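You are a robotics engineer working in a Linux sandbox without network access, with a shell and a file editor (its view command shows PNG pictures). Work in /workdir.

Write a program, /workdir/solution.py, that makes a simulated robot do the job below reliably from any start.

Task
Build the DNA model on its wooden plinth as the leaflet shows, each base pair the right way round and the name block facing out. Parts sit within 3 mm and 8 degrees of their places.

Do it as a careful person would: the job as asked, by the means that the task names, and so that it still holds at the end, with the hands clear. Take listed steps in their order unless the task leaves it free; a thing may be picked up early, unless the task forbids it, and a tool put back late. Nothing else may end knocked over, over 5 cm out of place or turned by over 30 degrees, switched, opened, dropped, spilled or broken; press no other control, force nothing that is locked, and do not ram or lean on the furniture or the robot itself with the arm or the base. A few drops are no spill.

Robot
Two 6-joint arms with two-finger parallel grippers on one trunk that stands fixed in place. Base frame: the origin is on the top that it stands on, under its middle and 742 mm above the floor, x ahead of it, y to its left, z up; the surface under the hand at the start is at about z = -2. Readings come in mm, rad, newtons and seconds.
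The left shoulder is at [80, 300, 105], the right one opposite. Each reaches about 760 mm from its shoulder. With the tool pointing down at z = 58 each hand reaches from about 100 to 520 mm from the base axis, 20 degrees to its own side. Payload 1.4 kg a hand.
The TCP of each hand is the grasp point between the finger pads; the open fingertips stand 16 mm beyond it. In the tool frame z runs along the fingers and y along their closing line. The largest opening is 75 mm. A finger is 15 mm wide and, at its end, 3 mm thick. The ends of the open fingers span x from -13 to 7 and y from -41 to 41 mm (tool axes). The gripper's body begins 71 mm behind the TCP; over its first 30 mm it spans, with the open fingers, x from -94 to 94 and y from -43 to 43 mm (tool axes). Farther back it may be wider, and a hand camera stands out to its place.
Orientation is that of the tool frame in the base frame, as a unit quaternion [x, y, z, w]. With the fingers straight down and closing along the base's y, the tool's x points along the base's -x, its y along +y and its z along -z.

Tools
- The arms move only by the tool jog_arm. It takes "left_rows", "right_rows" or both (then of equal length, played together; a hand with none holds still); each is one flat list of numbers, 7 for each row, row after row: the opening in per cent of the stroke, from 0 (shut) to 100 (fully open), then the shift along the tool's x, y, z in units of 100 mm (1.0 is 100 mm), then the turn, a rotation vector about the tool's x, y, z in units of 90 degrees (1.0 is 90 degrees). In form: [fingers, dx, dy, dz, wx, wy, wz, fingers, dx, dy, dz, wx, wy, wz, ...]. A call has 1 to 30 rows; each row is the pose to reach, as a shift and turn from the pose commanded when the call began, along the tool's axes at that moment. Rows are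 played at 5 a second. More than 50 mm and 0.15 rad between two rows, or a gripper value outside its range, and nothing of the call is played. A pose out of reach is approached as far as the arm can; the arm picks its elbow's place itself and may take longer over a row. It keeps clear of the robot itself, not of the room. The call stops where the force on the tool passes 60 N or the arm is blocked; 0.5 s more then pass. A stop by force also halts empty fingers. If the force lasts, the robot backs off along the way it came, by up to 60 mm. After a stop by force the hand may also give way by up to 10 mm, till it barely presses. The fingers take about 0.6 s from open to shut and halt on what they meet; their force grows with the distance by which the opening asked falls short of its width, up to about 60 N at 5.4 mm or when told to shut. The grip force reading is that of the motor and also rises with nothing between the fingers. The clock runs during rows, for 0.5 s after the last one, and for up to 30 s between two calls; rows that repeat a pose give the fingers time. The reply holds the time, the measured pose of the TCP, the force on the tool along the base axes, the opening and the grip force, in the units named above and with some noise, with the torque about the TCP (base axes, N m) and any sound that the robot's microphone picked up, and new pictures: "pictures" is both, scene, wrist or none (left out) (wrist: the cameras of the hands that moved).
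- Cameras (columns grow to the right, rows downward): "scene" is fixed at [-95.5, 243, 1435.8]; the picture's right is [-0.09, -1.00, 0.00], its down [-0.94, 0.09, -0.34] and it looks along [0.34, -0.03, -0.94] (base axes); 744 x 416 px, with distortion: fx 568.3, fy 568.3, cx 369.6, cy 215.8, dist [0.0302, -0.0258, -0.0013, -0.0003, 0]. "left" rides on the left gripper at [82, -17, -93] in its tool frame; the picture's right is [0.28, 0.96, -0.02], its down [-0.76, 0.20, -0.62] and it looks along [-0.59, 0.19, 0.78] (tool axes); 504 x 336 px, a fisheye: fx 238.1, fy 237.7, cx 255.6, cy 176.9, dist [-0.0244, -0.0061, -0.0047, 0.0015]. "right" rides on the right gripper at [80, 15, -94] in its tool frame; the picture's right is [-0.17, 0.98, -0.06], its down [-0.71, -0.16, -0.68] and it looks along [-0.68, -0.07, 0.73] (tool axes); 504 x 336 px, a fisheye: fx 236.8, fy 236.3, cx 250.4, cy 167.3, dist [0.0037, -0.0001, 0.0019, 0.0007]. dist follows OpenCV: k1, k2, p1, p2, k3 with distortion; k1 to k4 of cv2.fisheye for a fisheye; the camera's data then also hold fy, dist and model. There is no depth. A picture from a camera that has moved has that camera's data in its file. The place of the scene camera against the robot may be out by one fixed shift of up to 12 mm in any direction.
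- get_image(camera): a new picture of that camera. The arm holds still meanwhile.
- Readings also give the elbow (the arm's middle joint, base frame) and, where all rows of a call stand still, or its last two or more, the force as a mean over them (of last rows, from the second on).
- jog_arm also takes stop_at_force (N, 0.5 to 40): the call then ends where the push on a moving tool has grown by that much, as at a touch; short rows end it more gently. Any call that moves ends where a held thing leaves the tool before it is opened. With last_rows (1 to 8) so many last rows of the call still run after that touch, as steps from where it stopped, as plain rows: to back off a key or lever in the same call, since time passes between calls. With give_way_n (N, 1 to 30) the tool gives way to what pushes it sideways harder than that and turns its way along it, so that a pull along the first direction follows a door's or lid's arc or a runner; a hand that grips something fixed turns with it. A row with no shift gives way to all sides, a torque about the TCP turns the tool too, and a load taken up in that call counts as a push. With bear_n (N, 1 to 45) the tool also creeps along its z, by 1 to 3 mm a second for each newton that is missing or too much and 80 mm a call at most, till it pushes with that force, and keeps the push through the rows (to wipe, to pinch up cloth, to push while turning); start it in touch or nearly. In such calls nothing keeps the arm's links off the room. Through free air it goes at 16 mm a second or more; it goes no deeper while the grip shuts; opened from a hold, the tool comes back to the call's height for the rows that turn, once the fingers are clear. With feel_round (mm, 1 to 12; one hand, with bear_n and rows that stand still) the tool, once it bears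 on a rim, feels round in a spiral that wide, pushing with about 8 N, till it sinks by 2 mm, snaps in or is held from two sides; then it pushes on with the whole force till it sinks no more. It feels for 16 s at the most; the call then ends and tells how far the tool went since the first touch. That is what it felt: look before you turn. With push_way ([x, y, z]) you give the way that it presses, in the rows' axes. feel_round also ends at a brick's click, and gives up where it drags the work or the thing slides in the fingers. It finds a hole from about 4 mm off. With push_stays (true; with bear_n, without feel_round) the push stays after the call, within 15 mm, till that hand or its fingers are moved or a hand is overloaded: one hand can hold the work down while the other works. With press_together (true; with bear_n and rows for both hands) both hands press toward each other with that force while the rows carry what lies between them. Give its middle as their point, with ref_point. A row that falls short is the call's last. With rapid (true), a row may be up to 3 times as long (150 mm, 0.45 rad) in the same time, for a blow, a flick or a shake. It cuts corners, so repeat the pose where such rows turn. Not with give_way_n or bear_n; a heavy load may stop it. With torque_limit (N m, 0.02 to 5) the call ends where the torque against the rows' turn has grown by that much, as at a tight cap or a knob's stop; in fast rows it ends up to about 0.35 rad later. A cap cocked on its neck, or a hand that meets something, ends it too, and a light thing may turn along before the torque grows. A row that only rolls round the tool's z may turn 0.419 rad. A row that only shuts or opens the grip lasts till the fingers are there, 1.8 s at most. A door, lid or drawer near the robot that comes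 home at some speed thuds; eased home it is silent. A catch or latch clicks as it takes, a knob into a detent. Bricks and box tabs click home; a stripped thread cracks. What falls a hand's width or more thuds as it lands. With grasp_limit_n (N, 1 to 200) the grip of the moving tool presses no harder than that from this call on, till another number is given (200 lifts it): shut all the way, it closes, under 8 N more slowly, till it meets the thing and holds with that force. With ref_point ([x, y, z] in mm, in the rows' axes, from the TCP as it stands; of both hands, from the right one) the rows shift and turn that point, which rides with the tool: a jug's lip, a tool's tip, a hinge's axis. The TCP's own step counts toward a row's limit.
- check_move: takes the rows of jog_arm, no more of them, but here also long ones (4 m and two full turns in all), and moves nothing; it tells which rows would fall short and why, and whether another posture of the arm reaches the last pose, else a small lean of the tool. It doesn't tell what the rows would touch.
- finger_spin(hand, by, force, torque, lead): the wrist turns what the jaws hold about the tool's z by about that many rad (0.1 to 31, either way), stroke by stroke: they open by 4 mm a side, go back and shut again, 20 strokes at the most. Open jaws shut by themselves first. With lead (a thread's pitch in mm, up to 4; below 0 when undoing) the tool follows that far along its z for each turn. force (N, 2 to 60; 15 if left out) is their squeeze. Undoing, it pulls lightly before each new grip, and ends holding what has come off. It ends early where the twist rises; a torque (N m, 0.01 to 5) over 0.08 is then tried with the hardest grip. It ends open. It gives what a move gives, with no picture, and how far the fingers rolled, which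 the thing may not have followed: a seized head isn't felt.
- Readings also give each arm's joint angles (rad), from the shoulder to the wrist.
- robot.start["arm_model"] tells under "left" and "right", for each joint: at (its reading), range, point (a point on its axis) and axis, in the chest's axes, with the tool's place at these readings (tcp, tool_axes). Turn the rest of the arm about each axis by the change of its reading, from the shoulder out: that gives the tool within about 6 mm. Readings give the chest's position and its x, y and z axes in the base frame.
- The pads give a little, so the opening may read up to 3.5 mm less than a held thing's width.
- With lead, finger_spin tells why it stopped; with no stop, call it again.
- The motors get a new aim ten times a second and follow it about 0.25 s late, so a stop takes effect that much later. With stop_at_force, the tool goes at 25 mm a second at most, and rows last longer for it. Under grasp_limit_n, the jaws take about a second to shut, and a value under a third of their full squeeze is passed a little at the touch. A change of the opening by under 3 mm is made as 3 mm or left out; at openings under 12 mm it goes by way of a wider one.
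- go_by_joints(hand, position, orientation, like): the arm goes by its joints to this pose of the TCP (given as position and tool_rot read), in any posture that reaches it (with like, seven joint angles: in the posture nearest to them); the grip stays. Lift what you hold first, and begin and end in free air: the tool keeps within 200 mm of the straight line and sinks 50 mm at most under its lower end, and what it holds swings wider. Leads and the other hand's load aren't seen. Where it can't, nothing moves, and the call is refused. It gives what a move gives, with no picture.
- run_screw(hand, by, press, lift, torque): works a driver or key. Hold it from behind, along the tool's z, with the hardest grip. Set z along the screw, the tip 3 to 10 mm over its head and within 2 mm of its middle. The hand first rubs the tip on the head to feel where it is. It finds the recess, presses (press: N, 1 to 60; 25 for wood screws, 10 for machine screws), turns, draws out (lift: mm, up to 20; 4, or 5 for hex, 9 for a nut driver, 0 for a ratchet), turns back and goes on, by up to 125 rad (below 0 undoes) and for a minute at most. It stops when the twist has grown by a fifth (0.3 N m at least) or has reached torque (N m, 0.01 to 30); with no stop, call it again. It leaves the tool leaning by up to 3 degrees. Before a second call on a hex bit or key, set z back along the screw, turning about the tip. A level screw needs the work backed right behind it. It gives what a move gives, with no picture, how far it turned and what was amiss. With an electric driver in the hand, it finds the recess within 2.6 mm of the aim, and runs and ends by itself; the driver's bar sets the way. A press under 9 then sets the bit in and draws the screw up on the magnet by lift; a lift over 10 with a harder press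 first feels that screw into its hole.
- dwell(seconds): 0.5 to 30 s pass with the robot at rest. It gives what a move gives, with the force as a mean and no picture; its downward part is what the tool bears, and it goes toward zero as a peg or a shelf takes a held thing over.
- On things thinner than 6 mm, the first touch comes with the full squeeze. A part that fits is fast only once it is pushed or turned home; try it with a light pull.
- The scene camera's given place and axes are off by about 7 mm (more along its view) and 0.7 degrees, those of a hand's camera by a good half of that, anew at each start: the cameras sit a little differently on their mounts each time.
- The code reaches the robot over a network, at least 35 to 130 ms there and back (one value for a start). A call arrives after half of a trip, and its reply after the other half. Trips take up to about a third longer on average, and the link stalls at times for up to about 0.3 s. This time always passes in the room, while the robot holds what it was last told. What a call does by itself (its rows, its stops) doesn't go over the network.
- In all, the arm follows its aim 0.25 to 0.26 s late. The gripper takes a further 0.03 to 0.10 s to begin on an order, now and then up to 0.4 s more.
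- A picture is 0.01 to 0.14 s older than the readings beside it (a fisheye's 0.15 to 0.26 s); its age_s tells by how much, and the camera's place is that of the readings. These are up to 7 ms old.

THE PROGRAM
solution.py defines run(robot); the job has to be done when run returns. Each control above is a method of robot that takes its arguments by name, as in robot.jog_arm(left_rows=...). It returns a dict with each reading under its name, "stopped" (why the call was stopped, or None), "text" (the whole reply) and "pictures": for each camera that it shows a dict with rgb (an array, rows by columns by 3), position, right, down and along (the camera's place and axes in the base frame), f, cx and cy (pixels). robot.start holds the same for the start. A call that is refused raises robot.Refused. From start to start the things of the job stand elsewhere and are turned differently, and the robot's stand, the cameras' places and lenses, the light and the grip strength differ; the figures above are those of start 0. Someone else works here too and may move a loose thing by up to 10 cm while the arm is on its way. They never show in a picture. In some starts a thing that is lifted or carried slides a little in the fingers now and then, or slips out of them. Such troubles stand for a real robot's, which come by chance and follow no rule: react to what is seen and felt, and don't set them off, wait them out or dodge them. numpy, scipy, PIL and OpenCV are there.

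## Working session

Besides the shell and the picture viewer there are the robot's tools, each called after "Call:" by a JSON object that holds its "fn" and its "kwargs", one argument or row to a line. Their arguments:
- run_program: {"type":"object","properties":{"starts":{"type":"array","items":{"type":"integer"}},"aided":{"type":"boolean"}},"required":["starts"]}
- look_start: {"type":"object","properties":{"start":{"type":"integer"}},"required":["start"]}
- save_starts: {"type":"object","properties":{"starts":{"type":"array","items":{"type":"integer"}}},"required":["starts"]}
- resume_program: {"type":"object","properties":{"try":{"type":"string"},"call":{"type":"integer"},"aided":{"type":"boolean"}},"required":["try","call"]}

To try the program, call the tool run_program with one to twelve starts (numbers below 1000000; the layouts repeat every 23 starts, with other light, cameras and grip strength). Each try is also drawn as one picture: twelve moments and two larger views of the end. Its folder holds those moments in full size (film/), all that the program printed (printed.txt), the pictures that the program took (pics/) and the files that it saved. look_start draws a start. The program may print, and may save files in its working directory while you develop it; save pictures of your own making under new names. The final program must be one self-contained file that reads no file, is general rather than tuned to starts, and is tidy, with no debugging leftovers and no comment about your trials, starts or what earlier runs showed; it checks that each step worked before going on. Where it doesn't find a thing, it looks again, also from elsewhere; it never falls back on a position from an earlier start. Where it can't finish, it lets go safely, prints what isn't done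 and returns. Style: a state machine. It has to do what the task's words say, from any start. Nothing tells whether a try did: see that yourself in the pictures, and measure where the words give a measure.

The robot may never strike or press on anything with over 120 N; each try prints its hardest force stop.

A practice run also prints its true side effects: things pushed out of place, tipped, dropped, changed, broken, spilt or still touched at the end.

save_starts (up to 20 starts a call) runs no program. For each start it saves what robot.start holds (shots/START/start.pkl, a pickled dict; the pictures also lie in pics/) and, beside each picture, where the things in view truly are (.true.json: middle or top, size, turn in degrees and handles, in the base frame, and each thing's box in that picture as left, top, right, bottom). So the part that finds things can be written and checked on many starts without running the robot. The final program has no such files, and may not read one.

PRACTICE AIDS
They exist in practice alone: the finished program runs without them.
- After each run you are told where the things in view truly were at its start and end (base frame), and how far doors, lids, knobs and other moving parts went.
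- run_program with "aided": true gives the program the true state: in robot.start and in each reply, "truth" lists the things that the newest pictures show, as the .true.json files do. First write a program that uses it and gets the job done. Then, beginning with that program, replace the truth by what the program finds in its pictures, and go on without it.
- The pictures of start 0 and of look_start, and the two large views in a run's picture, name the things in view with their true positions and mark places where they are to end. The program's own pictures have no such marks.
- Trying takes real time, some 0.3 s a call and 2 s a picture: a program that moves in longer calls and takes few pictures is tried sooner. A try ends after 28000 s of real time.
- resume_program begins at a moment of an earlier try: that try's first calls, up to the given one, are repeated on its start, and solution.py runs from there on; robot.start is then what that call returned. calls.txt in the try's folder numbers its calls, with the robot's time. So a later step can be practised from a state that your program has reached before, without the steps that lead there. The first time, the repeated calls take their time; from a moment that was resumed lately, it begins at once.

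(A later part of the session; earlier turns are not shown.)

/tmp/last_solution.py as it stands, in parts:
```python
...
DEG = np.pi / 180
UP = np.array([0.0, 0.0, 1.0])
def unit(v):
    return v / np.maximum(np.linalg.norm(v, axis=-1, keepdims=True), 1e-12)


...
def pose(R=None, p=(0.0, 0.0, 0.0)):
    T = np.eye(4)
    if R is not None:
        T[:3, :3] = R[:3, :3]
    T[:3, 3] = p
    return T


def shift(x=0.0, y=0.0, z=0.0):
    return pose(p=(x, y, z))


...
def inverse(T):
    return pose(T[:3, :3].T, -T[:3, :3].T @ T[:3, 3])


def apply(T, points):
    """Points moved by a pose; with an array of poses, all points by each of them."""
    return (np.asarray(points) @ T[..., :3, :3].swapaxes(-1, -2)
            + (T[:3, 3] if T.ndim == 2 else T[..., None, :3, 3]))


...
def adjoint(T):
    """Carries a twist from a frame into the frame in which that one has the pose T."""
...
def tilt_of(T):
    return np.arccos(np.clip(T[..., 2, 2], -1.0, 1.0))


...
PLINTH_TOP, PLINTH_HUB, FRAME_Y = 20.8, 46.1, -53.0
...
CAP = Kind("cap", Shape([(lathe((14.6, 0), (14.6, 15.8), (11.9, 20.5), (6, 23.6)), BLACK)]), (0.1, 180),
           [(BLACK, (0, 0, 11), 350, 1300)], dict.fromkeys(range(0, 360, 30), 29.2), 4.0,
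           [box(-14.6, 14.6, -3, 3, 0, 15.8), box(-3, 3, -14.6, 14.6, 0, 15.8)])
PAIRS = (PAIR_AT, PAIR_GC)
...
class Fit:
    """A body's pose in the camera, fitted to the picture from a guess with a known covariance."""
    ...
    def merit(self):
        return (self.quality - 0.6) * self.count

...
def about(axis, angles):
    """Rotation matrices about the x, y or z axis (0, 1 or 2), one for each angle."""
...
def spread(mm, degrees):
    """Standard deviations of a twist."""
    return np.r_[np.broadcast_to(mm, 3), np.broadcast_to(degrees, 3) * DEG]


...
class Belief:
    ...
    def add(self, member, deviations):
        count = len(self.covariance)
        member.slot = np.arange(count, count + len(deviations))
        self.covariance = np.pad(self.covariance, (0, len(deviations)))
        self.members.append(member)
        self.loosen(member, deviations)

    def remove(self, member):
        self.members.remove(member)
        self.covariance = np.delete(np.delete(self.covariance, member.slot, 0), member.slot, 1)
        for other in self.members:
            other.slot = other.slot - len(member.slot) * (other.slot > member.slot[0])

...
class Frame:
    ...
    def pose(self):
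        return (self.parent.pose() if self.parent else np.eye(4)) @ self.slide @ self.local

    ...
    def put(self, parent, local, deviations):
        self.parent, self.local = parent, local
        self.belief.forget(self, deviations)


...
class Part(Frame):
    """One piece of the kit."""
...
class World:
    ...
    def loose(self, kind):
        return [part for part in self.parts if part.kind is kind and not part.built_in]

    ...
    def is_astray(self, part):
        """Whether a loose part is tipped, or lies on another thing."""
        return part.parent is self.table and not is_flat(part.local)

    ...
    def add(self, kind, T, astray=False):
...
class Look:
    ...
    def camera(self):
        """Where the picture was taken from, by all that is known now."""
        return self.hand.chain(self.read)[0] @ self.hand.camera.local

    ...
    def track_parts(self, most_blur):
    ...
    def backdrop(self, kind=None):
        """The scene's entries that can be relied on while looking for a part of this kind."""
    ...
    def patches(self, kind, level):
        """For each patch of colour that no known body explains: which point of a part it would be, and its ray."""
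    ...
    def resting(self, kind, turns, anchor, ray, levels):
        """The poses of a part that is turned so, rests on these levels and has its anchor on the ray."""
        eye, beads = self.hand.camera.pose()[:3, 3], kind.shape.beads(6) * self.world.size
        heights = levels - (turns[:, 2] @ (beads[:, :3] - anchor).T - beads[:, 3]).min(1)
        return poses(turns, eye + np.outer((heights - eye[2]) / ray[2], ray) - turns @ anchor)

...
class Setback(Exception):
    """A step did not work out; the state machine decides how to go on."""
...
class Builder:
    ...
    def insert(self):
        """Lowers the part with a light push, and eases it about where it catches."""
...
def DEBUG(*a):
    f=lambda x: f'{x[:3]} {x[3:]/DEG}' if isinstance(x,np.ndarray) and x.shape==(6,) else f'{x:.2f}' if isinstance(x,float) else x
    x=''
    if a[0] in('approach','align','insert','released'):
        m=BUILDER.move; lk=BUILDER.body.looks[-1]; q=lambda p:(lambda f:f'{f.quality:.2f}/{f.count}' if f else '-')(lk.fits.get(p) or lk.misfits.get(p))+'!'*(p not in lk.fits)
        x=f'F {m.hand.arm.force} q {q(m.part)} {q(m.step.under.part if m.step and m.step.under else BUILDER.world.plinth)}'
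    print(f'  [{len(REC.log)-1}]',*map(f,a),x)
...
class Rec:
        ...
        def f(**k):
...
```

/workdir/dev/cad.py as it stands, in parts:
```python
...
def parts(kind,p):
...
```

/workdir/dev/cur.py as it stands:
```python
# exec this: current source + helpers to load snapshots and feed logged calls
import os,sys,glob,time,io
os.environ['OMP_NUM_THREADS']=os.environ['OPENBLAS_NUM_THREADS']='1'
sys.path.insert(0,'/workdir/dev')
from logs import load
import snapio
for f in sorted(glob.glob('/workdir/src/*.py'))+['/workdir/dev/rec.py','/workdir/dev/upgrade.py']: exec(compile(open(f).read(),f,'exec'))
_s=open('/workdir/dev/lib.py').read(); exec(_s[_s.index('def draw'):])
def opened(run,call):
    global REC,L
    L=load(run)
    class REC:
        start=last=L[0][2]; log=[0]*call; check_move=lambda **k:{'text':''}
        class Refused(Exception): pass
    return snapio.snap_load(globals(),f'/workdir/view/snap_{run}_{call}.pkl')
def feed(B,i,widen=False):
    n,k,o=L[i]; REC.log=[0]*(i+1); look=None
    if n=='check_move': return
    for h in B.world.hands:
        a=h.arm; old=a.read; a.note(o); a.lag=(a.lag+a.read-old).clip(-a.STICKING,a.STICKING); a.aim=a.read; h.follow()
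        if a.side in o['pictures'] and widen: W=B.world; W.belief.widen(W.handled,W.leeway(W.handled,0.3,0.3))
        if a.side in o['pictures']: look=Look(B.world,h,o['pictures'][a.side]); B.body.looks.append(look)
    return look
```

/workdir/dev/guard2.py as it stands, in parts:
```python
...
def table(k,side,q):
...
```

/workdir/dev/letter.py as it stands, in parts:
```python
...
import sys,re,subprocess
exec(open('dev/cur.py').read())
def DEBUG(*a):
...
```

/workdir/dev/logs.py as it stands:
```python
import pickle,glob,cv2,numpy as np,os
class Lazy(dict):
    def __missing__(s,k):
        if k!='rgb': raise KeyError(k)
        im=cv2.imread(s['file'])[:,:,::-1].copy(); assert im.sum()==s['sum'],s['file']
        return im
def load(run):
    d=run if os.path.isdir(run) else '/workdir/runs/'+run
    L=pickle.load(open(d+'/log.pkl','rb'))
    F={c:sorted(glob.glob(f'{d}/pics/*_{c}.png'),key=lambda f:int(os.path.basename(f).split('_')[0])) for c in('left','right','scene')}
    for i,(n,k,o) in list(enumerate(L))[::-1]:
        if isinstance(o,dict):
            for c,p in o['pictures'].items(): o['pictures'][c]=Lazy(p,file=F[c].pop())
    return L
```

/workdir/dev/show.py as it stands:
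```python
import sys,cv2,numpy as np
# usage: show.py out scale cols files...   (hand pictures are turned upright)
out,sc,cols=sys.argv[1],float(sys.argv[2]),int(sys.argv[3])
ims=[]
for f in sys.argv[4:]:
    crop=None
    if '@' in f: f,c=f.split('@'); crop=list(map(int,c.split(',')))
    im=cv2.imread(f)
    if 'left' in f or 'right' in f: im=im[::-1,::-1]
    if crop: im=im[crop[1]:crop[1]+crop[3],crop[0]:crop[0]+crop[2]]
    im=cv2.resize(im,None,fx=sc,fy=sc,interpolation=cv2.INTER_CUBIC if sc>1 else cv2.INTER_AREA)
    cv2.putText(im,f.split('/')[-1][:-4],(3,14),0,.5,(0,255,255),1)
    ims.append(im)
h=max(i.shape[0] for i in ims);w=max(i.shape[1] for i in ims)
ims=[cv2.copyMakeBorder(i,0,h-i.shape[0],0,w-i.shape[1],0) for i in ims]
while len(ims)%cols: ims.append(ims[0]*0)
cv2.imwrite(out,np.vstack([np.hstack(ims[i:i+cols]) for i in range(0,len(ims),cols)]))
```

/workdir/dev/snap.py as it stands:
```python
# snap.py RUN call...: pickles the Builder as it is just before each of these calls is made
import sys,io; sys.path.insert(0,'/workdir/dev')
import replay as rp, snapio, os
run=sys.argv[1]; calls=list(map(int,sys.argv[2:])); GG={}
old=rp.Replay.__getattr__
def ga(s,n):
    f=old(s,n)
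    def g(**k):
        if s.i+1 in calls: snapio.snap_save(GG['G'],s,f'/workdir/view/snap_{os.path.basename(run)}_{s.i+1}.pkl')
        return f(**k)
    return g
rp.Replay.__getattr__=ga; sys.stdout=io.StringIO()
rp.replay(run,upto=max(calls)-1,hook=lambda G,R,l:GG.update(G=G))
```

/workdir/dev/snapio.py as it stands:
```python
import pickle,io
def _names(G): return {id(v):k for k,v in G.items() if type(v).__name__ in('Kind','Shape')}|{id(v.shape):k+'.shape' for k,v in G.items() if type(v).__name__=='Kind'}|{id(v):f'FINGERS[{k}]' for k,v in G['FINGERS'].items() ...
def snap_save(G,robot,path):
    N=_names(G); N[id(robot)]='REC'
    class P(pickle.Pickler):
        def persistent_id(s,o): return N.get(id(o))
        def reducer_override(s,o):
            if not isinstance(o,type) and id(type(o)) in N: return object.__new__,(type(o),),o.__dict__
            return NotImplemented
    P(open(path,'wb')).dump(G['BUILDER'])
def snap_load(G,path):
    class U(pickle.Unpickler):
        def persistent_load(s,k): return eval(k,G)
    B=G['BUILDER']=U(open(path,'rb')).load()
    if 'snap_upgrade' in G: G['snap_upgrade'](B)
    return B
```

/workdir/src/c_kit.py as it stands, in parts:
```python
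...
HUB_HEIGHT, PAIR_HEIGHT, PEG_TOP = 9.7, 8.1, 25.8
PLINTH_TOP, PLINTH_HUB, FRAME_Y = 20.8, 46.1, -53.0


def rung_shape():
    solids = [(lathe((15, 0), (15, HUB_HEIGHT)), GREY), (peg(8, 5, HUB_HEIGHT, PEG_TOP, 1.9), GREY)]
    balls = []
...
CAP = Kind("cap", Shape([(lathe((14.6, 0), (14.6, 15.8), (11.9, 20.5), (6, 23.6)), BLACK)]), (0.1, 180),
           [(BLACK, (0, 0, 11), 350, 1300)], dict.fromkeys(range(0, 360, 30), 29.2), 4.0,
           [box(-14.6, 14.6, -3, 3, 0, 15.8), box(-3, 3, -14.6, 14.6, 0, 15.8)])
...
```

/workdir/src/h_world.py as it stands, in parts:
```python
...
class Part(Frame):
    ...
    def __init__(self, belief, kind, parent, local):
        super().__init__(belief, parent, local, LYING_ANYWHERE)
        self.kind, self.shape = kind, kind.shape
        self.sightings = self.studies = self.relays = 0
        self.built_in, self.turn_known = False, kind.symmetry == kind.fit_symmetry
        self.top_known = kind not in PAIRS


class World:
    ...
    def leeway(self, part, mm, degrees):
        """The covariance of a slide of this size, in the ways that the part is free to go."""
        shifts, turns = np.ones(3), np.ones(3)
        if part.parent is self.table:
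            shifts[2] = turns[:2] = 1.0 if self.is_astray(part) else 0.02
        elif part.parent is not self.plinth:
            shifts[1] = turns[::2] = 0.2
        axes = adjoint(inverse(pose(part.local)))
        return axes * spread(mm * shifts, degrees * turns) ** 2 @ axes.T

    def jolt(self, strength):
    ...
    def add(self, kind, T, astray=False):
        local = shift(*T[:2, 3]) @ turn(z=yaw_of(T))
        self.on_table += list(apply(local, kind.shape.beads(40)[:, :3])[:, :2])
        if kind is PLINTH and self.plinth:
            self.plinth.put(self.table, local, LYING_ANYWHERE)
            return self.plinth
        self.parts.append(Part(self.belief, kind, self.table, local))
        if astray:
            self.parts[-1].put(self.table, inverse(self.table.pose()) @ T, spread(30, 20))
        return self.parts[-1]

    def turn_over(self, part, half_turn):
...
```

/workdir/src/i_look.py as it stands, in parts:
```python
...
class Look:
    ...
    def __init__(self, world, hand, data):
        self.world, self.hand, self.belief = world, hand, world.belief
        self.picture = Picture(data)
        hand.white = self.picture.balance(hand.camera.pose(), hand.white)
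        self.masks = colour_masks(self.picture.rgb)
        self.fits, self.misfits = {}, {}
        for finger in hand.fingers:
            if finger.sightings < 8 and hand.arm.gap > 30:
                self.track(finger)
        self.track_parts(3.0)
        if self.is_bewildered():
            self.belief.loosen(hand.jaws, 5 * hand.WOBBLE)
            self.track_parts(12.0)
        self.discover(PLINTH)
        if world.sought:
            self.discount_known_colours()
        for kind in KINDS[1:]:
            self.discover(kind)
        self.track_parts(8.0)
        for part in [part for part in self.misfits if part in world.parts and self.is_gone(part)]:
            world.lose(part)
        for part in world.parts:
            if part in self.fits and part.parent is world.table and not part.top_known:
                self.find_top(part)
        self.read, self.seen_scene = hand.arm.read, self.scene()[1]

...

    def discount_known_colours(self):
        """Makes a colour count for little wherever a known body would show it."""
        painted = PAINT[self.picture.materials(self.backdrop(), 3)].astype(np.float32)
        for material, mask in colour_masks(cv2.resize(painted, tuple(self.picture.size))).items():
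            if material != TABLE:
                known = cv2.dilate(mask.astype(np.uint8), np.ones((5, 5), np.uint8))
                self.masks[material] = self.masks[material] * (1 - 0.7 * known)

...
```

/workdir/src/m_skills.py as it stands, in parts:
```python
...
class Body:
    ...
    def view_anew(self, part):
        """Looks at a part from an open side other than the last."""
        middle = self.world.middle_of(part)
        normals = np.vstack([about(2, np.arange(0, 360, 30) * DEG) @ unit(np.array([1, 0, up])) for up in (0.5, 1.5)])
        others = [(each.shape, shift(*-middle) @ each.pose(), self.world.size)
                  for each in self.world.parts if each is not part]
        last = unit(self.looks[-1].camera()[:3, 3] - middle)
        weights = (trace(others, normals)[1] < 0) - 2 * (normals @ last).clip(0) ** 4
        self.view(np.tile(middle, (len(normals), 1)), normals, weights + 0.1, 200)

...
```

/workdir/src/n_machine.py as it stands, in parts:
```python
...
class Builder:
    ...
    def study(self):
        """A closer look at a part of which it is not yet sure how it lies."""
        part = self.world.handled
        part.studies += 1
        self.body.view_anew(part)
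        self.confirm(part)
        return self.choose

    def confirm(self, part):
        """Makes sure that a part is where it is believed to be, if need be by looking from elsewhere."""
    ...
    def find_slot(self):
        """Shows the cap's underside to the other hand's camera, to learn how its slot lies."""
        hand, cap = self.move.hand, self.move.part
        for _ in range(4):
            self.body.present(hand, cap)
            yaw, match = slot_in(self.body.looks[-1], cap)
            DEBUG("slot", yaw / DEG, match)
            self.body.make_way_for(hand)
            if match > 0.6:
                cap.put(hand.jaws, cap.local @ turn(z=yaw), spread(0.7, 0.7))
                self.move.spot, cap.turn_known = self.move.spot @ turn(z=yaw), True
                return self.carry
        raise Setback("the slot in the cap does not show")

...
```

View /workdir/view/a.png

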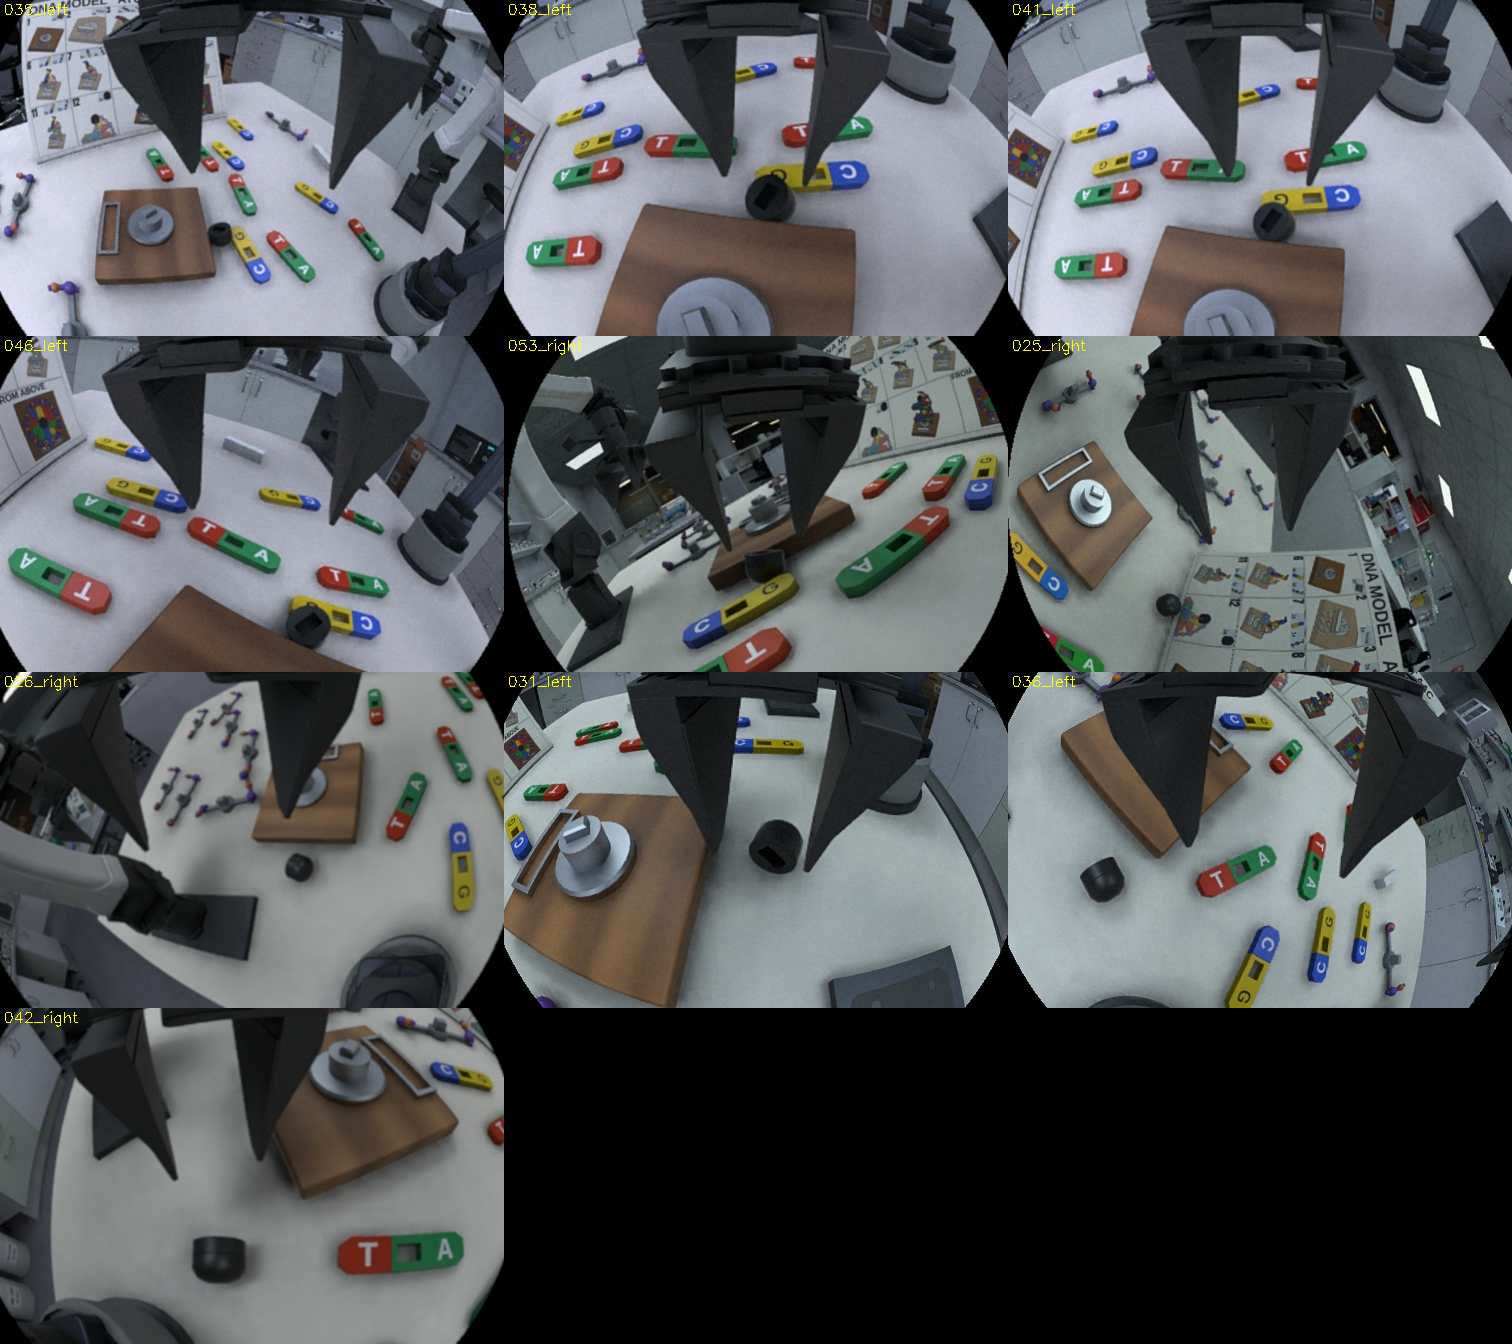

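```bash
cd /workdir && for d in runs/0{1,2,3}*_start*; do [ -f $d/trace.txt ] && ! grep -q HARNESS $d/trace.txt && grep -A4 -E "STOPPED.*(left|leaves|slipp|held)" $d/trace.txt | grep -E "LOSE" | sed "s|^|$(basename $d)|" ; done | awk '{$2="";$3="";print}' | cut -c1-60 | paste - - | head -50; grep -h STOPPED runs/029*/trace.txt | cut -c1-140 | head -3; ls runs/031_start200/pics/*.png | tail -45 | xargs -n1 basename | tr '\n' ' '
```

```text
012_start4   cap [236. -4. 121.] 157	022_start46   rung [318. 283. 129.] 16
022_start46   A-T pair [377. 41. 160.] 55	022_start51   rung [333. -90. 26.] 13
022_start52   rung [325. 314. 206.] 25	027_start82   A-T pair [324. -40. 147.] 60
027_start83   cap [234. 56. 116.] 19	027_start98   A-T pair [341. 66. 222.] 89
028_start100   G-C pair [388. -9. 27.] 63	028_start100   rung [270. 314. 132.] 15
028_start103   rung [271. 97. 27.] 48	028_start91   A-T pair [330. 54. 134.] 29
028_start94   A-T pair [ 191. -453. 28.] 36	029_start104   A-T pair [180. -8. 142.] 42
029_start108   G-C pair [283. 362. 143.] 43	029_start108   cap [ 274. -213. 42.] 23
029_start114   rung [297. 386. 104.] 17	030_start121   G-C pair [197. -45. 30.] 39
STOPPED 275 stopped in row 6 (left hand): the held thing left the tool; the commanded pose is now the measured one
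STOPPED 157 stopped in row 16 (left hand): the held thing left the tool; the commanded pose is now the measured one
STOPPED 360 stopped in row 11 (right hand): the held thing left the tool; the commanded pose is now the measured one
454_right.png 457_right.png 462_left.png 466_right.png 468_right.png 470_right.png 476_left.png 477_left.png 479_left.png 484_right.png 486_right.png 487_right.png 488_right.png 490_right.png 492_right.png 496_right.png 498_right.png 500_right.png 501_right.png 503_right.png 505_right.png 507_right.png 508_right.png 510_right.png 514_right.png 517_right.png 521_left.png 523_left.png 527_right.png 529_right.png 530_right.png 533_right.png 536_right.png 539_right.png 543_left.png 547_right.png 549_right.png 551_right.png 553_right.png 558_left.png 560_left.png 564_right.png 566_right.png 567_right.png 569_right.png 
```

```bash
cd /workdir && python dev/show.py view/a.png 1.5 4 $(for n in 466_right 476_left 486_right 492_right 503_right 517_right 529_right 566_right; do echo runs/031_start200/pics/$n.png@130,90,250,220; done)
```

```text
(no output)
```

View /workdir/view/a.png

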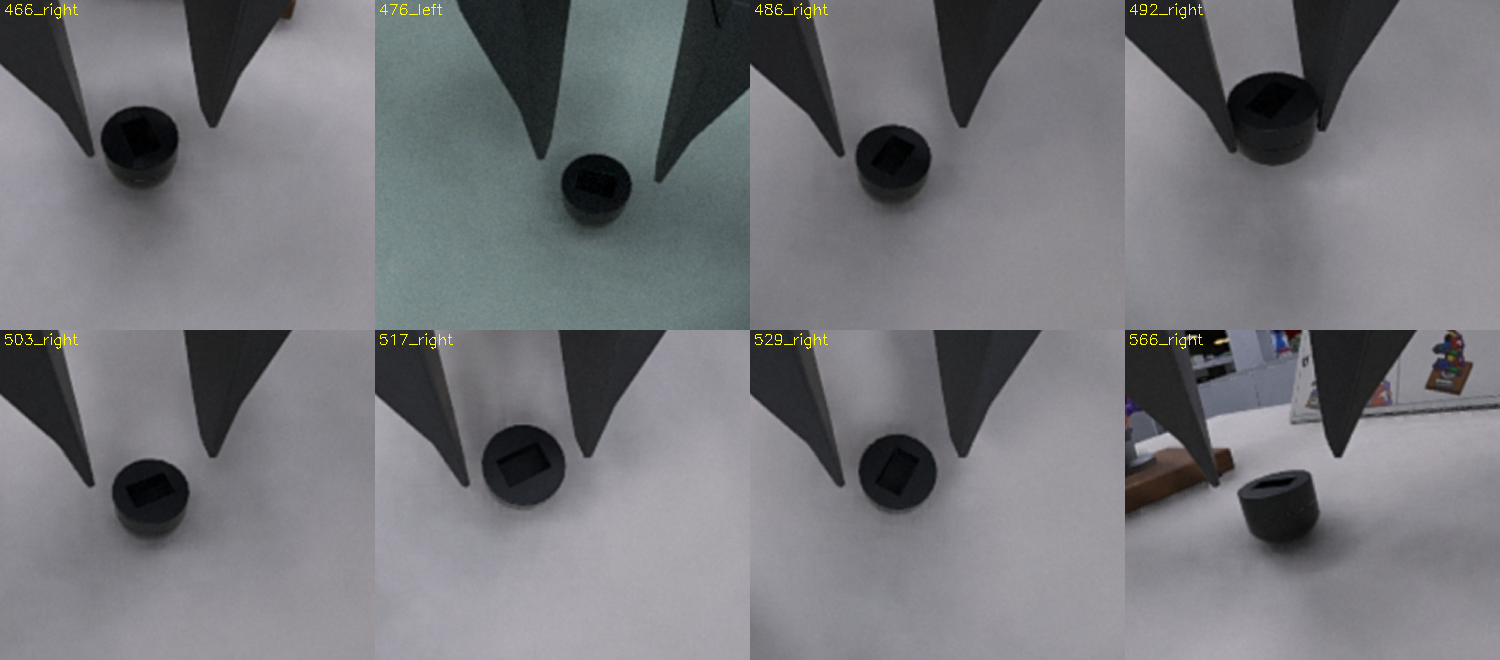

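```bash
cd /workdir && (python dev/snap.py runs/032_start128 21 25 27 29 35 & python dev/snap.py runs/032_start125 23 27 39 59 65; wait; python dev/snap.py runs/032_start123 28 32 & python dev/snap.py runs/032_start124 20 ; python dev/snap.py runs/032_start126 20 29; wait) 2>&1 | tail -3; ls view/snap_032* | wc -l; cat dev/upgrade.py | head -20; sed -n 28,39p src/m_skills.py
cat > /tmp/lie.py <<'E'
exec(open('dev/cur.py').read())
import time
LIES=np.vstack([about(0,np.array([0,np.pi])), about(2,np.arange(0,360,30)*DEG)@about(0,np.pi/2)])
def lies(self,near):
    W=self.world; cam=self.hand.camera.pose(); eye=cam[:3,3]
    for p in W.loose(CAP): W.parts.remove(p); W.belief.remove(p)
    W.sought.add(CAP)
    c=[(np.linalg.norm(np.cross(r,near-eye)),a,r) for a,r in self.patches(CAP,W.floor)]
    if not c: return
    d,a,r=min(c,key=lambda x:x[0])
    if d>70: return
    t=time.time(); fits=[]; scene=self.backdrop(CAP)
    for g in self.resting(CAP,LIES,a,r,W.floor):
        ax=adjoint(inverse(g)@shift(*apply(g,a)))
        fits.append(Fit(self.picture,scene+[(CAP.shape,inverse(cam)@g,W.size)],len(scene),cam[2,:3],ax*spread((2,2,1),(2,2,8))**2@ax.T,hunt=False))
    print(f'  d {d:.0f} far {np.linalg.norm(near-eye):.0f} el {np.degrees(np.arcsin(-r[2])):.0f} az {np.degrees(np.arctan2(r[1],r[0])):.0f} n {fits[0].count}',np.array([100*f.quality for f in fits]).astype(int),f'{time.time()-t:.2f}s')
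for run,c0,calls,near in [('032_start128',21,range(21,39),(115,85,5)),('032_start125',23,range(23,31),(400,-590,5)),('032_start125',39,range(39,42),(303,-588,5)),('032_start123',28,range(28,44),(252,118,8)),('032_start126',20,range(20,23),(258,77,5)),('032_start124',20,range(20,46),(500,131,5))]:
    B=BUILDER=opened(run,c0); print(run); DEBUG=lambda *a:0
    for i in calls:
        look=feed(B,i)
        if look: B.world.handled=None; print(i,end=''); lies(look,np.array(near,float))
E
python /tmp/lie.py
```

```text
    for n,k,o in REC.log[::-1][:12]:
        ^^^^^
TypeError: cannot unpack non-iterable int object
0
def snap_upgrade(B):
    for p in B.world.parts: p.__dict__.setdefault('top_known',p.kind not in PAIRS)
    if not hasattr(B.world,'sought'): B.world.sought=set()
    if B.move and not hasattr(B.move,'way'): B.move.way=UP; B.move.square=B.move.grip
    if not hasattr(B.planner,'chance'): B.planner.chance=np.random.default_rng(0)
    if not hasattr(B.world,'fallen'): B.world.fallen=set()
    def perform(self, scripts, look=False):
        rest = 1 if look else 0
        reply = play(self.robot, {hand.arm: script + script[-1:] * rest for hand, script in scripts.items()}, look)
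        for hand in scripts:
            hand.follow()
        if reply["stopped"]:
            raise Setback("the arm was stopped: " + reply["stopped"])
        for hand in scripts if look else ():
            if self.world.handled:
                self.world.belief.widen(self.world.handled, self.world.leeway(self.world.handled, 0.3, 0.3))
            self.looks = self.looks[-15:] + [Look(self.world, hand, reply["pictures"][hand.arm.side])]
ls: cannot access 'view/snap_032*': No such file or directory
Traceback (most recent call last):
  File "/tmp/lie.py", line 18, in <module>
    B=BUILDER=opened(run,c0); print(run); DEBUG=lambda *a:0
              ~~~~~~^^^^^^^^
  File "<string>", line 15, in opened
  File "/workdir/dev/snapio.py", line 14, in snap_load
    B=G['BUILDER']=U(open(path,'rb')).load()
                     ~~~~^^^^^^^^^^^
FileNotFoundError: [Errno 2] No such file or directory: '/workdir/view/snap_032_start128_21.pkl'
```

```bash
cd /workdir && sed -i 's/for n,k,o in REC.log\[::-1\]\[:12\]:/for n,k,o in []:/' runs/032_start*/solution.py && (python dev/snap.py runs/032_start128 21 25 27 29 35 & python dev/snap.py runs/032_start125 23 27 39 59 65; wait; python dev/snap.py runs/032_start123 28 32 & python dev/snap.py runs/032_start124 20 ; python dev/snap.py runs/032_start126 20 29; wait) 2>&1 | tail -3; ls view/snap_032* | wc -l; python /tmp/lie.py
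```

```text
15
032_start128
24  d 14 far 179 el 48 az -101 n 70 [ 78  69  72  25  47  41  53  82  63  53  57  35  63 100] 0.08s
26  d 9 far 204 el 53 az -103 n 65 [ 76  74  82  49  49  40  60  82  71  65  71  43  56 100] 0.07s
28  d 0 far 194 el 79 az 23 n 52 [ 59  60  54  37  37  45  39  53  52  32  47  38  31 100] 0.07s
32  d 42 far 166 el 71 az 127 n 65 [ 70  50  44  35  57  39  31  46  36  32  47  33  30 100] 0.07s
34  d 49 far 191 el 73 az 136 n 63 [ 63  54  66  35  54  50  47  43  42  31  45  36  40 100] 0.07s
36  d 58 far 194 el 76 az 99 n 59 [ 59  45  56  36  37  40  43  50  38  35  47  34  35 100] 0.07s
38032_start125
24  d 9 far 161 el 47 az -72 n 71 [47 44 49 42 40 47 29 30 53 28 54 92 34 34] 0.07s
26  d 10 far 187 el 54 az -72 n 64 [40 50 45 43 50 53 40 30 60 36 82 96 44 41] 0.07s
28  d 8 far 202 el 51 az 41 n 62 [41 36 74 33 40 65 31 56 59 33 76 86 35 70] 0.07s
30  d 5 far 173 el 44 az 6 n 70 [71 75 49 27 53 90 50 54 42 27 60 90 52 60] 0.08s
032_start125
40  d 1 far 161 el 60 az -67 n 72 [100  90  71  70  62  50  51  53  62  64  58  58  50  60] 0.07s
41  d 1 far 136 el 52 az -67 n 76 [73 62 55 56 65 31 46 45 53 55 44 40 28 37] 0.08s
032_start123
29  d 2 far 157 el 57 az -108 n 46 [56 55 68 54 50 33 56 44 46 61 33 33 54 49] 0.09s
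31  d 2 far 187 el 62 az -108 n 43 [65 68 61 61 49 35 55 43 48 42 40 28 40 60] 0.09s
33  d 7 far 170 el 62 az 58 n 51 [ 5 14  6 17 19 12 10 28  8  7 19 16  6 16] 0.08s
35  d 7 far 173 el 47 az -139 n 61 [44 25 33 45 29 31 28 28 32 36 15 33 61 66] 0.07s
3941032_start126
21  d 4 far 162 el 50 az 43 n 59 [13 11 14  8 28 17 13 25 14 14 26 20 11 20] 0.08s
22  d 4 far 134 el 42 az 44 n 72 [ 9  6 12 10  7 14 12 21 19  7  8 11 12 12] 0.09s
032_start124
23  d 2 far 333 el 39 az -4 n 44 [88 69 59 65 47 69 57 62 62 65 48 67 40 75] 0.07s
25  d 2 far 263 el 54 az -38 n 49 [87 75 50 64 74 53 27 56 58 62 65 43 51 63] 0.06s
27  d 4 far 281 el 43 az -63 n 51 [84 73 54 68 54 38 55 49 50 65 40 50 50 54] 0.07s
29  d 2 far 346 el 41 az -30 n 42 [71 65 52 44 67 50 44 48 51 47 61 48 50 50] 0.06s
3133  d 7 far 258 el 53 az 0 n 29 [ 3 10 14 29  6 12 20  9 12 15  9  6 18 41] 0.06s
37414345  d 41 far 311 el 60 az 56 n 0 [0 0 0 0 0 0 0 0 0 0 0 0 0 0] 0.02s
```

```bash
cd /workdir && cat > /tmp/e1.py <<'E'
import sys; sys.path.insert(0,'dev'); from ed import *
sub('i','''        self.track_parts(3.0)
        if self.is_bewildered''','''        if world.handled and world.handled.kind is CAP and not world.handled.top_known:
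            self.find_lie(world.handled)
        self.track_parts(3.0)
        if self.is_bewildered''')
sub('i','''    def discount_known_colours(self):''','''    def find_lie(self, cap):
        """Lays the cap the way that matches its outlines best; one outline alone also fits its mirror image."""
        world, camera, scene, fits = self.world, self.hand.camera.pose(), self.backdrop(), []
        anchor = UP * CAP_MIDDLE * world.size
        middle = apply(cap.pose(), anchor)
        level = world.floor if middle[2] < world.floor + 2 * CAP_MIDDLE else middle[2] - CAP_MIDDLE
        for guess in self.resting(CAP, CAP_LIES, anchor, unit(middle - camera[:3, 3]), level):
            axes = adjoint(inverse(guess) @ shift(*apply(guess, anchor)))
            fits.append(Fit(self.picture, scene + [(CAP.shape, inverse(camera) @ guess, world.size)], len(scene),
                            camera[2, :3], axes * spread((8, 8, 1), (2, 2, 8)) ** 2 @ axes.T, hunt=True))
        cap.outlines.append([fit.merit() for fit in fits])
        cap.top_known = len(cap.outlines) % 3 == 0
        best = fits[np.sum(cap.outlines, axis=0).argmax()]
        DEBUG("lie", fits.index(best), best.quality, np.round(cap.outlines[-1]).astype(int).tolist())
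        if best.merit() > 0:
            cap.put(world.table, inverse(world.table.pose()) @ camera @ best.pose, spread(2, 2))
            if best is fits[0]:
                cap.put(world.table, shift(*cap.local[:2, 3]), spread((2, 2, 0.1), 0.1))

    def discount_known_colours(self):''')
sub('c','''PLINTH_TOP, PLINTH_HUB, FRAME_Y = 20.8, 46.1, -53.0
''','''PLINTH_TOP, PLINTH_HUB, FRAME_Y = 20.8, 46.1, -53.0
CAP_MIDDLE = 11.0
# The cap can rest on its foot, on its dome or on its side.
CAP_LIES = np.vstack([about(0, np.array([0, np.pi])), about(2, np.arange(0, 360, 30) * DEG) @ about(0, np.pi / 2)])
''')
sub('c','[(BLACK, (0, 0, 11), 350, 1300)]','[(BLACK, (0, 0, CAP_MIDDLE), 350, 1300)]')
sub('h','''        self.top_known = kind not in PAIRS
''','''        self.top_known, self.outlines = kind not in PAIRS, []
''')
sub('h','''        self.parts.append(Part(self.belief, kind, self.table, local))
        if astray:
            self.parts[-1].put(self.table, inverse(self.table.pose()) @ T, spread(30, 20))
        return self.parts[-1]
''','''        part = Part(self.belief, kind, self.table, local)
        if astray:
            part.put(self.table, inverse(self.table.pose()) @ T, spread(30, 20))
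        if kind is CAP and CAP in self.sought:
            part.top_known = False
        self.parts.append(part)
        return part
''')
sub('h','''        shifts, turns = np.ones(3), np.ones(3)
        if part.parent is self.table:
            shifts[2] = turns[:2] = 1.0 if self.is_astray(part) else 0.02
''','''        shifts, turns, rolling = np.ones(3), np.ones(3), np.zeros(6)
        if part.parent is self.table:
            shifts[2] = turns[:2] = 1.0 if self.is_astray(part) else 0.02
            if part.kind is CAP:
                rolling[:3] = 4 * mm * np.cross(part.local[:3, 2], UP)
''')
sub('h','''        return axes * spread(mm * shifts, degrees * turns) ** 2 @ axes.T
''','''        return axes @ (np.diag(spread(mm * shifts, degrees * turns) ** 2) + np.outer(rolling, rolling)) @ axes.T
''')
sub('n','''        self.confirm(part)
        return self.choose

    def confirm''','''        self.confirm(part)
        return self.study if part.kind is CAP and not part.top_known else self.choose

    def confirm''')
sub('n','''        raise Setback("the slot in the cap does not show")''','''        cap.top_known, cap.studies = False, 0
        raise Setback("the slot in the cap does not show")''')
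sub('i','''        if world.handled and world.handled.kind is CAP and not world.handled.top_known:
''','''        if world.handled in world.loose(CAP) and world.handled.parent is world.table and not world.handled.top_known:
''')
sub('i','''            if part in self.fits and part.parent is world.table and not part.top_known:''','''            if part in self.fits and part.parent is world.table and part.kind in PAIRS and not part.top_known:''')
sub('m','''        normals = np.vstack([about(2, np.arange(0, 360, 30) * DEG) @ unit(np.array([1, 0, up])) for up in (0.5, 1.5)])
''','''        # Only a low view tells the cap's dome from its foot.
        slopes = (0.0, 0.2) if part.kind is CAP and not part.top_known else (0.5, 1.5)
        normals = np.vstack([about(2, np.arange(0, 360, 30) * DEG) @ unit(np.array([1, 0, up])) for up in slopes])
''')
E
python /tmp/e1.py; echo "    for p in B.world.parts: p.__dict__.setdefault('outlines',[])" >> dev/upgrade.py; cat src/k_room.py | sed -n 1,125p
```

```text
# ---------------------------------------------------------------------------
# Room to move
# ---------------------------------------------------------------------------


def string(start, end, radius, count):
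    """Balls (x, y, z, radius) from one point to another; the points may be arrays of points."""
    shares = np.linspace(0, 1, count)[:, None]
    points = np.asarray(start, float)[..., None, :] * (1 - shares) + np.asarray(end)[..., None, :] * shares
    return np.concatenate([points, np.full(points.shape[:-1] + (1,), float(radius))], -1)


MAST = Shape([(lathe((50, 0), (50, 50), (44, 85), (30, 112)), BLACK), (rod((-8, 0, 100), (-155, 0, 600), 27), BLACK)])
ARM_FOOT = Shape([(box(-42, 42, -106, 106, 0, 64), BLACK), (lathe((50, 0), (60, 110), (54, 150), (30, 170)), BLACK)])
WHOLE_HELIX = Shape([(lathe((66, PLINTH_HUB), (66, 235)), PURPLE)])
GRIPPER_BODY = np.vstack([string((x, -33, -80), (x, 33, -80), 19, 4) for x in (-14, -34, -54, -74)]
                         + [string((-44, 0, -110), (-44, 0, -166), 38, 3)])


def hand_beads(hand, gap, spacing):
    """Balls that cover the gripper and its camera, in the jaws' frame."""
    camera = hand.camera.local[:3, 3]
    return np.vstack([GRIPPER_BODY, string((-10, 0, -118), camera - 12 * UP, 14, 5),
                      np.r_[camera + (6, 0, -10), 25]]
                     + [FINGERS[side].beads(spacing) + (0, side * gap / 2, 0, 0) for side in FINGERS])


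def carried(T, beads):
    radii = np.broadcast_to(beads[:, 3:], T.shape[:-2] + (len(beads), 1))
    return np.concatenate([apply(T, beads[:, :3]), radii], -1)


def arm_beads(hand, postures, riders):
    """Balls that cover the arm in each posture, with those that ride on its jaws."""
    T, points, axes = hand.chain(postures)
    _, shoulder, elbow, wrist, centre, _ = np.moveaxis(points, -2, 0)
    along = unit(wrist - elbow)
    crook = elbow + 14 * along + 58 * np.cross(along, axes[..., 2, :])
    return np.concatenate([string(0.35 * shoulder + 0.65 * elbow, elbow, 50, 4), string(crook, wrist, 44, 9),
                           string(wrist, centre - 45 * axes[..., 4, :], 40, 3), carried(T, riders)], -2)


class Room:
    """All that one hand has to keep clear of."""

    def __init__(self, world, hand, ignore=None, other_at_rest=False, model_built=False):
        self.hand, self.floor = hand, world.floor
        self.things = [(part.shape, part.pose(), world.size) for part in world.parts
                       if part is not ignore and part.parent is not hand.jaws]
        self.trunk = [(MAST, np.eye(4), 1.0)] + [(ARM_FOOT, shift(*each.arm.kin.base[:2]), 1.0) for each in world.hands]
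        if world.leaflet:
            self.things.append((BOARD, world.leaflet[0] @ shift(-10), world.leaflet[1]))
        if model_built and world.plinth:
            self.things.append((WHOLE_HELIX, world.plinth.pose(), world.size))
        self.peak = world.peak()
        other = world.other(hand)
        self.other = arm_beads(other, other.rest if other_at_rest else other.arm.read,
                               hand_beads(other, other.arm.gap, 40))

    def clearance(self, beads, enough, things=None):
        """For each row of balls, the least gap to the other arm or any thing, up to what is enough."""
        least = np.full(len(beads), float(enough))
        rows, flat = np.repeat(np.arange(len(beads)), beads.shape[1]), beads.reshape(-1, 4)
        low, high = (flat[:, :3] - flat[:, 3:]).min(0), (flat[:, :3] + flat[:, 3:]).max(0)
        for shape, T, size in things or self.things + self.trunk:
            if np.linalg.norm(T[:3, 3] - T[:3, 3].clip(low, high)) > shape.reach * size + enough:
                continue
            local = apply(inverse(T), flat[:, :3]) / size
            outside = np.linalg.norm(local - local.clip(shape.low, shape.high), axis=1)
            near = np.flatnonzero(outside * size - flat[:, 3] < least[rows])
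            if len(near):
                gaps = np.maximum(shape.distance(local[near]), outside[near] - 1e3 * (outside[near] == 0))
                np.minimum.at(least, rows[near], gaps * size - flat[near, 3])
        gaps = (cdist(flat[:, :3], self.other[:, :3]) - self.other[:, 3]).min(1) - flat[:, 3]
        return np.minimum(least, gaps.reshape(beads.shape[:2]).min(1) - 25)

    def headroom(self, beads):
        """The gap to the table; the corners of the arm's motors stand out of their large balls."""
        return (beads[..., 2] - beads[..., 3] - 40 * (beads[..., 3] >= 40)).min(-1) - self.floor

    def berth(self, beads):
        """The gap to a wide column round the helix, which the least touch may topple."""
        outside = np.linalg.norm(beads[..., :2] - self.peak[:2], axis=-1) - 88
        return (np.maximum(outside, beads[..., 2] - self.peak[2]) - beads[..., 3]).min(-1)

    def gaps(self, postures, riders, enough):
        """For each posture: the clearance, the height over any part that may lie unseen, and the berth."""
        beads = arm_beads(self.hand, postures, riders)
        return np.c_[self.clearance(beads, enough), self.headroom(beads) - 22, self.berth(beads)]


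class Route:
    """Seeks a smooth way for an arm to a goal posture.

    A way is a Bezier curve in bearing, radius, height and the share of the hand's turn.
    """

    LOWEST, HIGHEST = (-2.4, 20, 0, 0), (2.4, 680, 520, 1)

    def __init__(self, room, goal, riders, margin):
        self.room, self.hand, self.riders, self.margin = room, room.hand, riders, margin
        self.ends = np.array([self.hand.arm.aim, goal])
        jaws = self.hand.chain(self.ends)[0]
        x, y = (jaws[:, :2, 3] - self.hand.arm.kin.base[:2]).T
        self.start, self.end = np.c_[np.arctan2(y, x), np.hypot(x, y), jaws[:, 2, 3], (0, 1)]
        self.attitude, change = jaws[0, :3, :3], jaws[1, :3, :3] @ jaws[0, :3, :3].T
        by_joints = np.diff(self.ends[:, 0] - self.ends[:, 5])[0]
        yaw = np.arctan2(change[1, 0] - change[0, 1], change[0, 0] + change[1, 1])
        self.yaw = by_joints + wrap(yaw - by_joints)
        self.tilt = rotation_vector(about(2, -self.yaw) @ change)
        self.gaps_at_ends = room.gaps(self.ends, riders, self.margin)

    def curve(self, handles):
        """Points along a curve at even distances, and those distances."""
        t = np.linspace(0, 1, 100)[:, None]
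        fine = ((1 - t) ** 3 * self.start + t ** 3 * self.end
                + 3 * t * (1 - t) * ((1 - t) * handles[0] + t * handles[1]))
        steps = np.diff(fine, axis=0) * (1, 1, 1, 100 * (abs(self.yaw) + np.linalg.norm(self.tilt)))
        steps[:, 0] *= fine[1:, 1]
        gone = np.r_[0, np.cumsum(np.linalg.norm(steps, axis=1) + 1e-6)]
        marks = np.linspace(0, gone[-1], int(gone[-1] / 15) + 2)
        return np.array([np.interp(marks, gone, column) for column in fine.T]), marks

    def postures(self, bearing, radius, z, share):
        kin = self.hand.arm.kin
```

```bash
cd /workdir && cat > /tmp/lie2.py <<'E'
exec(open('dev/cur.py').read())
import time
for run,c0,calls in [('032_start128',21,range(21,39)),('032_start125',23,range(23,31)),('032_start125',39,range(39,42)),('032_start123',28,range(28,40)),('032_start126',20,range(20,23)),('032_start124',20,range(20,32))]:
    B=BUILDER=opened(run,c0); print(run); W=B.world
    for i in calls:
        if W.loose(CAP): W.handled=W.loose(CAP)[0]; W.handled.top_known=False
        t=time.time(); look=feed(B,i)
        if look: print('     ',[(p.pose()[:3,3].round(),round(tilt_of(p.pose())/DEG),p in look.fits) for p in W.loose(CAP)],round(time.time()-t,1))
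E
python /tmp/lie2.py | paste - - | cut -c1-200 | sed 's/array//; s/  */ /g'
```

```text
Traceback (most recent call last):
  File "/tmp/lie2.py", line 1, in <module>
    exec(open('dev/cur.py').read())
    ~~~~^^^^^^^^^^^^^^^^^^^^^^^^^^^
  File "<string>", line 7, in <module>
  File "/workdir/src/c_kit.py", line 12, in <module>
    CAP_LIES = np.vstack([about(0, np.array([0, np.pi])), about(2, np.arange(0, 360, 30) * DEG) @ about(0, np.pi / 2)])
                          ^^^^^
NameError: name 'about' is not defined
```

```bash
cd /workdir && grep -n "def about" -A8 src/*.py; grep -n "^def " src/a_geometry.py
```

```text
src/f_kinematics.py:6:def about(axis, angles):
src/f_kinematics.py-7-    """Rotation matrices about the x, y or z axis (0, 1 or 2), one for each angle."""
src/f_kinematics.py-8-    R = np.zeros(np.shape(angles) + (3, 3))
src/f_kinematics.py-9-    a, b = (axis + 1) % 3, (axis + 2) % 3
src/f_kinematics.py-10-    R[..., axis, axis] = 1.0
src/f_kinematics.py-11-    R[..., a, a] = R[..., b, b] = np.cos(angles)
src/f_kinematics.py-12-    R[..., b, a], R[..., a, b] = np.sin(angles), -np.sin(angles)
src/f_kinematics.py-13-    return R
src/f_kinematics.py-14-
33:def unit(v):
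37:def wrap(angle, period=2 * np.pi):
41:def rotation(vector):
45:def rotation_vector(R):
53:def pose(R=None, p=(0.0, 0.0, 0.0)):
61:def shift(x=0.0, y=0.0, z=0.0):
65:def turn(x=0.0, y=0.0, z=0.0):
69:def inverse(T):
73:def apply(T, points):
79:def from_twist(twist):
83:def to_twist(T):
87:def adjoint(T):
96:def yaw_of(T):
100:def tilt_of(T):
```

```bash
cd /workdir && sed -n 1,26p src/f_kinematics.py | tail -13 && python - <<'E'
s=open('src/f_kinematics.py').read()
a=s.index('def about'); b=s.index('def ',a+5)
blk=s[a:b]; open('src/f_kinematics.py','w').write(s[:a]+s[b:])
g=open('src/a_geometry.py').read(); k=g.index('def pose(')
open('src/a_geometry.py','w').write(g[:k]+blk+g[k:])
E
python /tmp/lie2.py | cut -c1-200 | sed 's/array//; s/  */ /g'
```

```text
def poses(R, p):
    T = np.zeros(np.broadcast_shapes(R.shape[:-2], np.shape(p)[:-1]) + (4, 4))
    T[..., :3, :3], T[..., :3, 3], T[..., 3, 3] = R, p, 1.0
    return T


class Kinematics:
    """One arm, with the joints swing, shoulder, elbow, wrist, side and roll.

    All methods take a single posture or pose as well as an array of them.
    """
032_start128
 [24] lie 7 0.85 [-29, -36, -27, -19, -29, -13, 2, 19, -1, -1, -17, -12, -20, -29] 
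 [(([120., 94., 6.]), 87, True)] 0.8
 [26] lie 7 0.85 [12, 11, 26, -8, -10, -10, 16, 17, 16, 2, 7, -7, 27, 28] 
 [(([116., 88., 7.]), 91, True)] 0.6
 [28] lie 12 1.00 [-1, -2, 25, -17, -14, -10, -10, -5, -6, -13, -7, -10, 25, 26] 
 [(([119., 95., 9.]), 91, True)] 0.6
 [32] lie 12 0.00 [-45, -46, -43, -45, -43, -38, -40, -44, -44, -44, -46, -38, -39, -43] 
 [32] LOSE cap [119. 95. 9.] 4 
 [] 0.6
 [34] ADD cap [98. 49. 10.] 107.82 
 [(([98., 49., 10.]), 108, True)] 2.2
 [36] lie 2 1.00 [-2, -12, 26, -12, -12, -7, -12, -5, -6, -7, -7, -2, 26, 26] 
 [(([94., 41., 7.]), 91, True)] 0.9
 [38] lie 2 0.89 [-11, -7, 22, -12, -17, -21, -21, 2, -15, -17, -12, -13, -25, -28] 
 [(([81., 14., 8.]), 91, True)] 1.5
032_start125
 [24] lie 11 0.93 [-6, -13, -2, -8, 1, -4, -21, -2, -4, -5, 22, 22, -4, -13] 
 [(([ 400., -591., 9.]), 91, True)] 0.4
 [26] lie 11 0.98 [-2, -9, -1, -6, 2, -1, -13, -5, 0, -13, 22, 25, -9, -4] 
 [(([ 400., -591., 8.]), 90, True)] 0.4
 [28] lie 11 0.86 [-5, -12, 9, -18, -1, 4, 0, 2, -4, -17, 16, 17, 16, 7] 
 [(([ 399., -590., 9.]), 91, True)] 0.4
 [30] lie 11 0.90 [2, 10, -1, -18, 21, 21, 1, -7, -14, -16, 23, 21, 20, -1] 
 [(([ 399., -590., 9.]), 92, True)] 0.4
032_start125
 [40] lie 0 1.00 [28, 22, 8, 3, 3, -7, -8, 1, 4, 5, 5, -1, -3, -1] 
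 [(([ 303., -588., -5.]), 0, True)] 0.4
 [41] lie 0 0.75 [11, 1, -1, -4, -2, -22, -9, -6, -4, -3, -14, -10, -16, -12] 
 [(([ 302., -588., -5.]), 0, True)] 0.4
032_start123
 [29] lie 4 0.56 [-9, -11, -5, -7, -2, -7, -6, -9, -6, -2, -17, -19, -12, -3] 
 [(([256., 114., -5.]), 0, False)] 0.6
 [31] lie 2 0.57 [-1, -5, -2, -5, -8, -10, -7, -6, -6, -10, -19, -14, -9, -4] 
 [31] slid cap 0.11 0.59 [-2.13 -2.18 0.01] [ 0.01 -0. 0.1 ] 
 [(([253., 113., -5.]), 0, True)] 0.6
 [33] lie 13 0.37 [-18, -25, -24, -16, -18, -21, -23, -16, -15, -19, -16, -23, -13, -17] 
 [(([253., 113., -5.]), 0, False)] 0.6
 [35] lie 4 0.64 [-6, -12, -12, -9, 3, 6, -9, 3, -5, -9, -5, -5, -7, -2] 
 [(([242., 119., 9.]), 88, True)] 0.6
 [39] lie 4 0.36 [-19, -17, -21, -21, -14, -18, -19, -18, -18, -20, -15, -13, -20, -17] 
 [(([242., 119., 9.]), 88, False)] 0.6
032_start126
 [21] lie 0 0.89 [19, 10, 0, -5, -7, 5, 8, 7, -13, -8, -1, -1, 5, 3] 
 [(([258., 76., -7.]), 0, True)] 0.4
 [22] lie 0 0.64 [3, -6, -16, -10, -16, -11, -5, -8, -19, -17, -12, -18, -15, -17] 
 [(([257., 77., -7.]), 0, True)] 0.5
032_start124
 [23] lie 0 0.88 [12, 5, 2, 1, -4, 4, -7, 3, 2, 5, -3, 4, -10, 7] 
 [(([501., 131., -7.]), 0, True)] 0.5
 [25] lie 0 0.88 [17, 4, -8, 7, 6, 1, -13, 2, 1, -1, 0, -6, -2, -7] 
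 [(([501., 131., -7.]), 0, True)] 0.5
 [27] lie 0 0.84 [12, 9, 0, 4, -2, -4, 1, -3, -2, 1, -3, 2, -1, -3] 
 [(([501., 131., -7.]), 0, True)] 0.5
 [29] lie 0 0.70 [5, -1, -5, -4, 3, -7, 0, -1, 1, 0, 0, -1, -1, -4] 
 [(([501., 131., -7.]), 0, True)] 0.5
 [31] lie 0 0.00 [0, 0, 0, 0, 0, 0, 0, 0, 0, 0, 0, 0, 0, 0] 
 [(([501., 131., -7.]), 0, False)] 0.1
```

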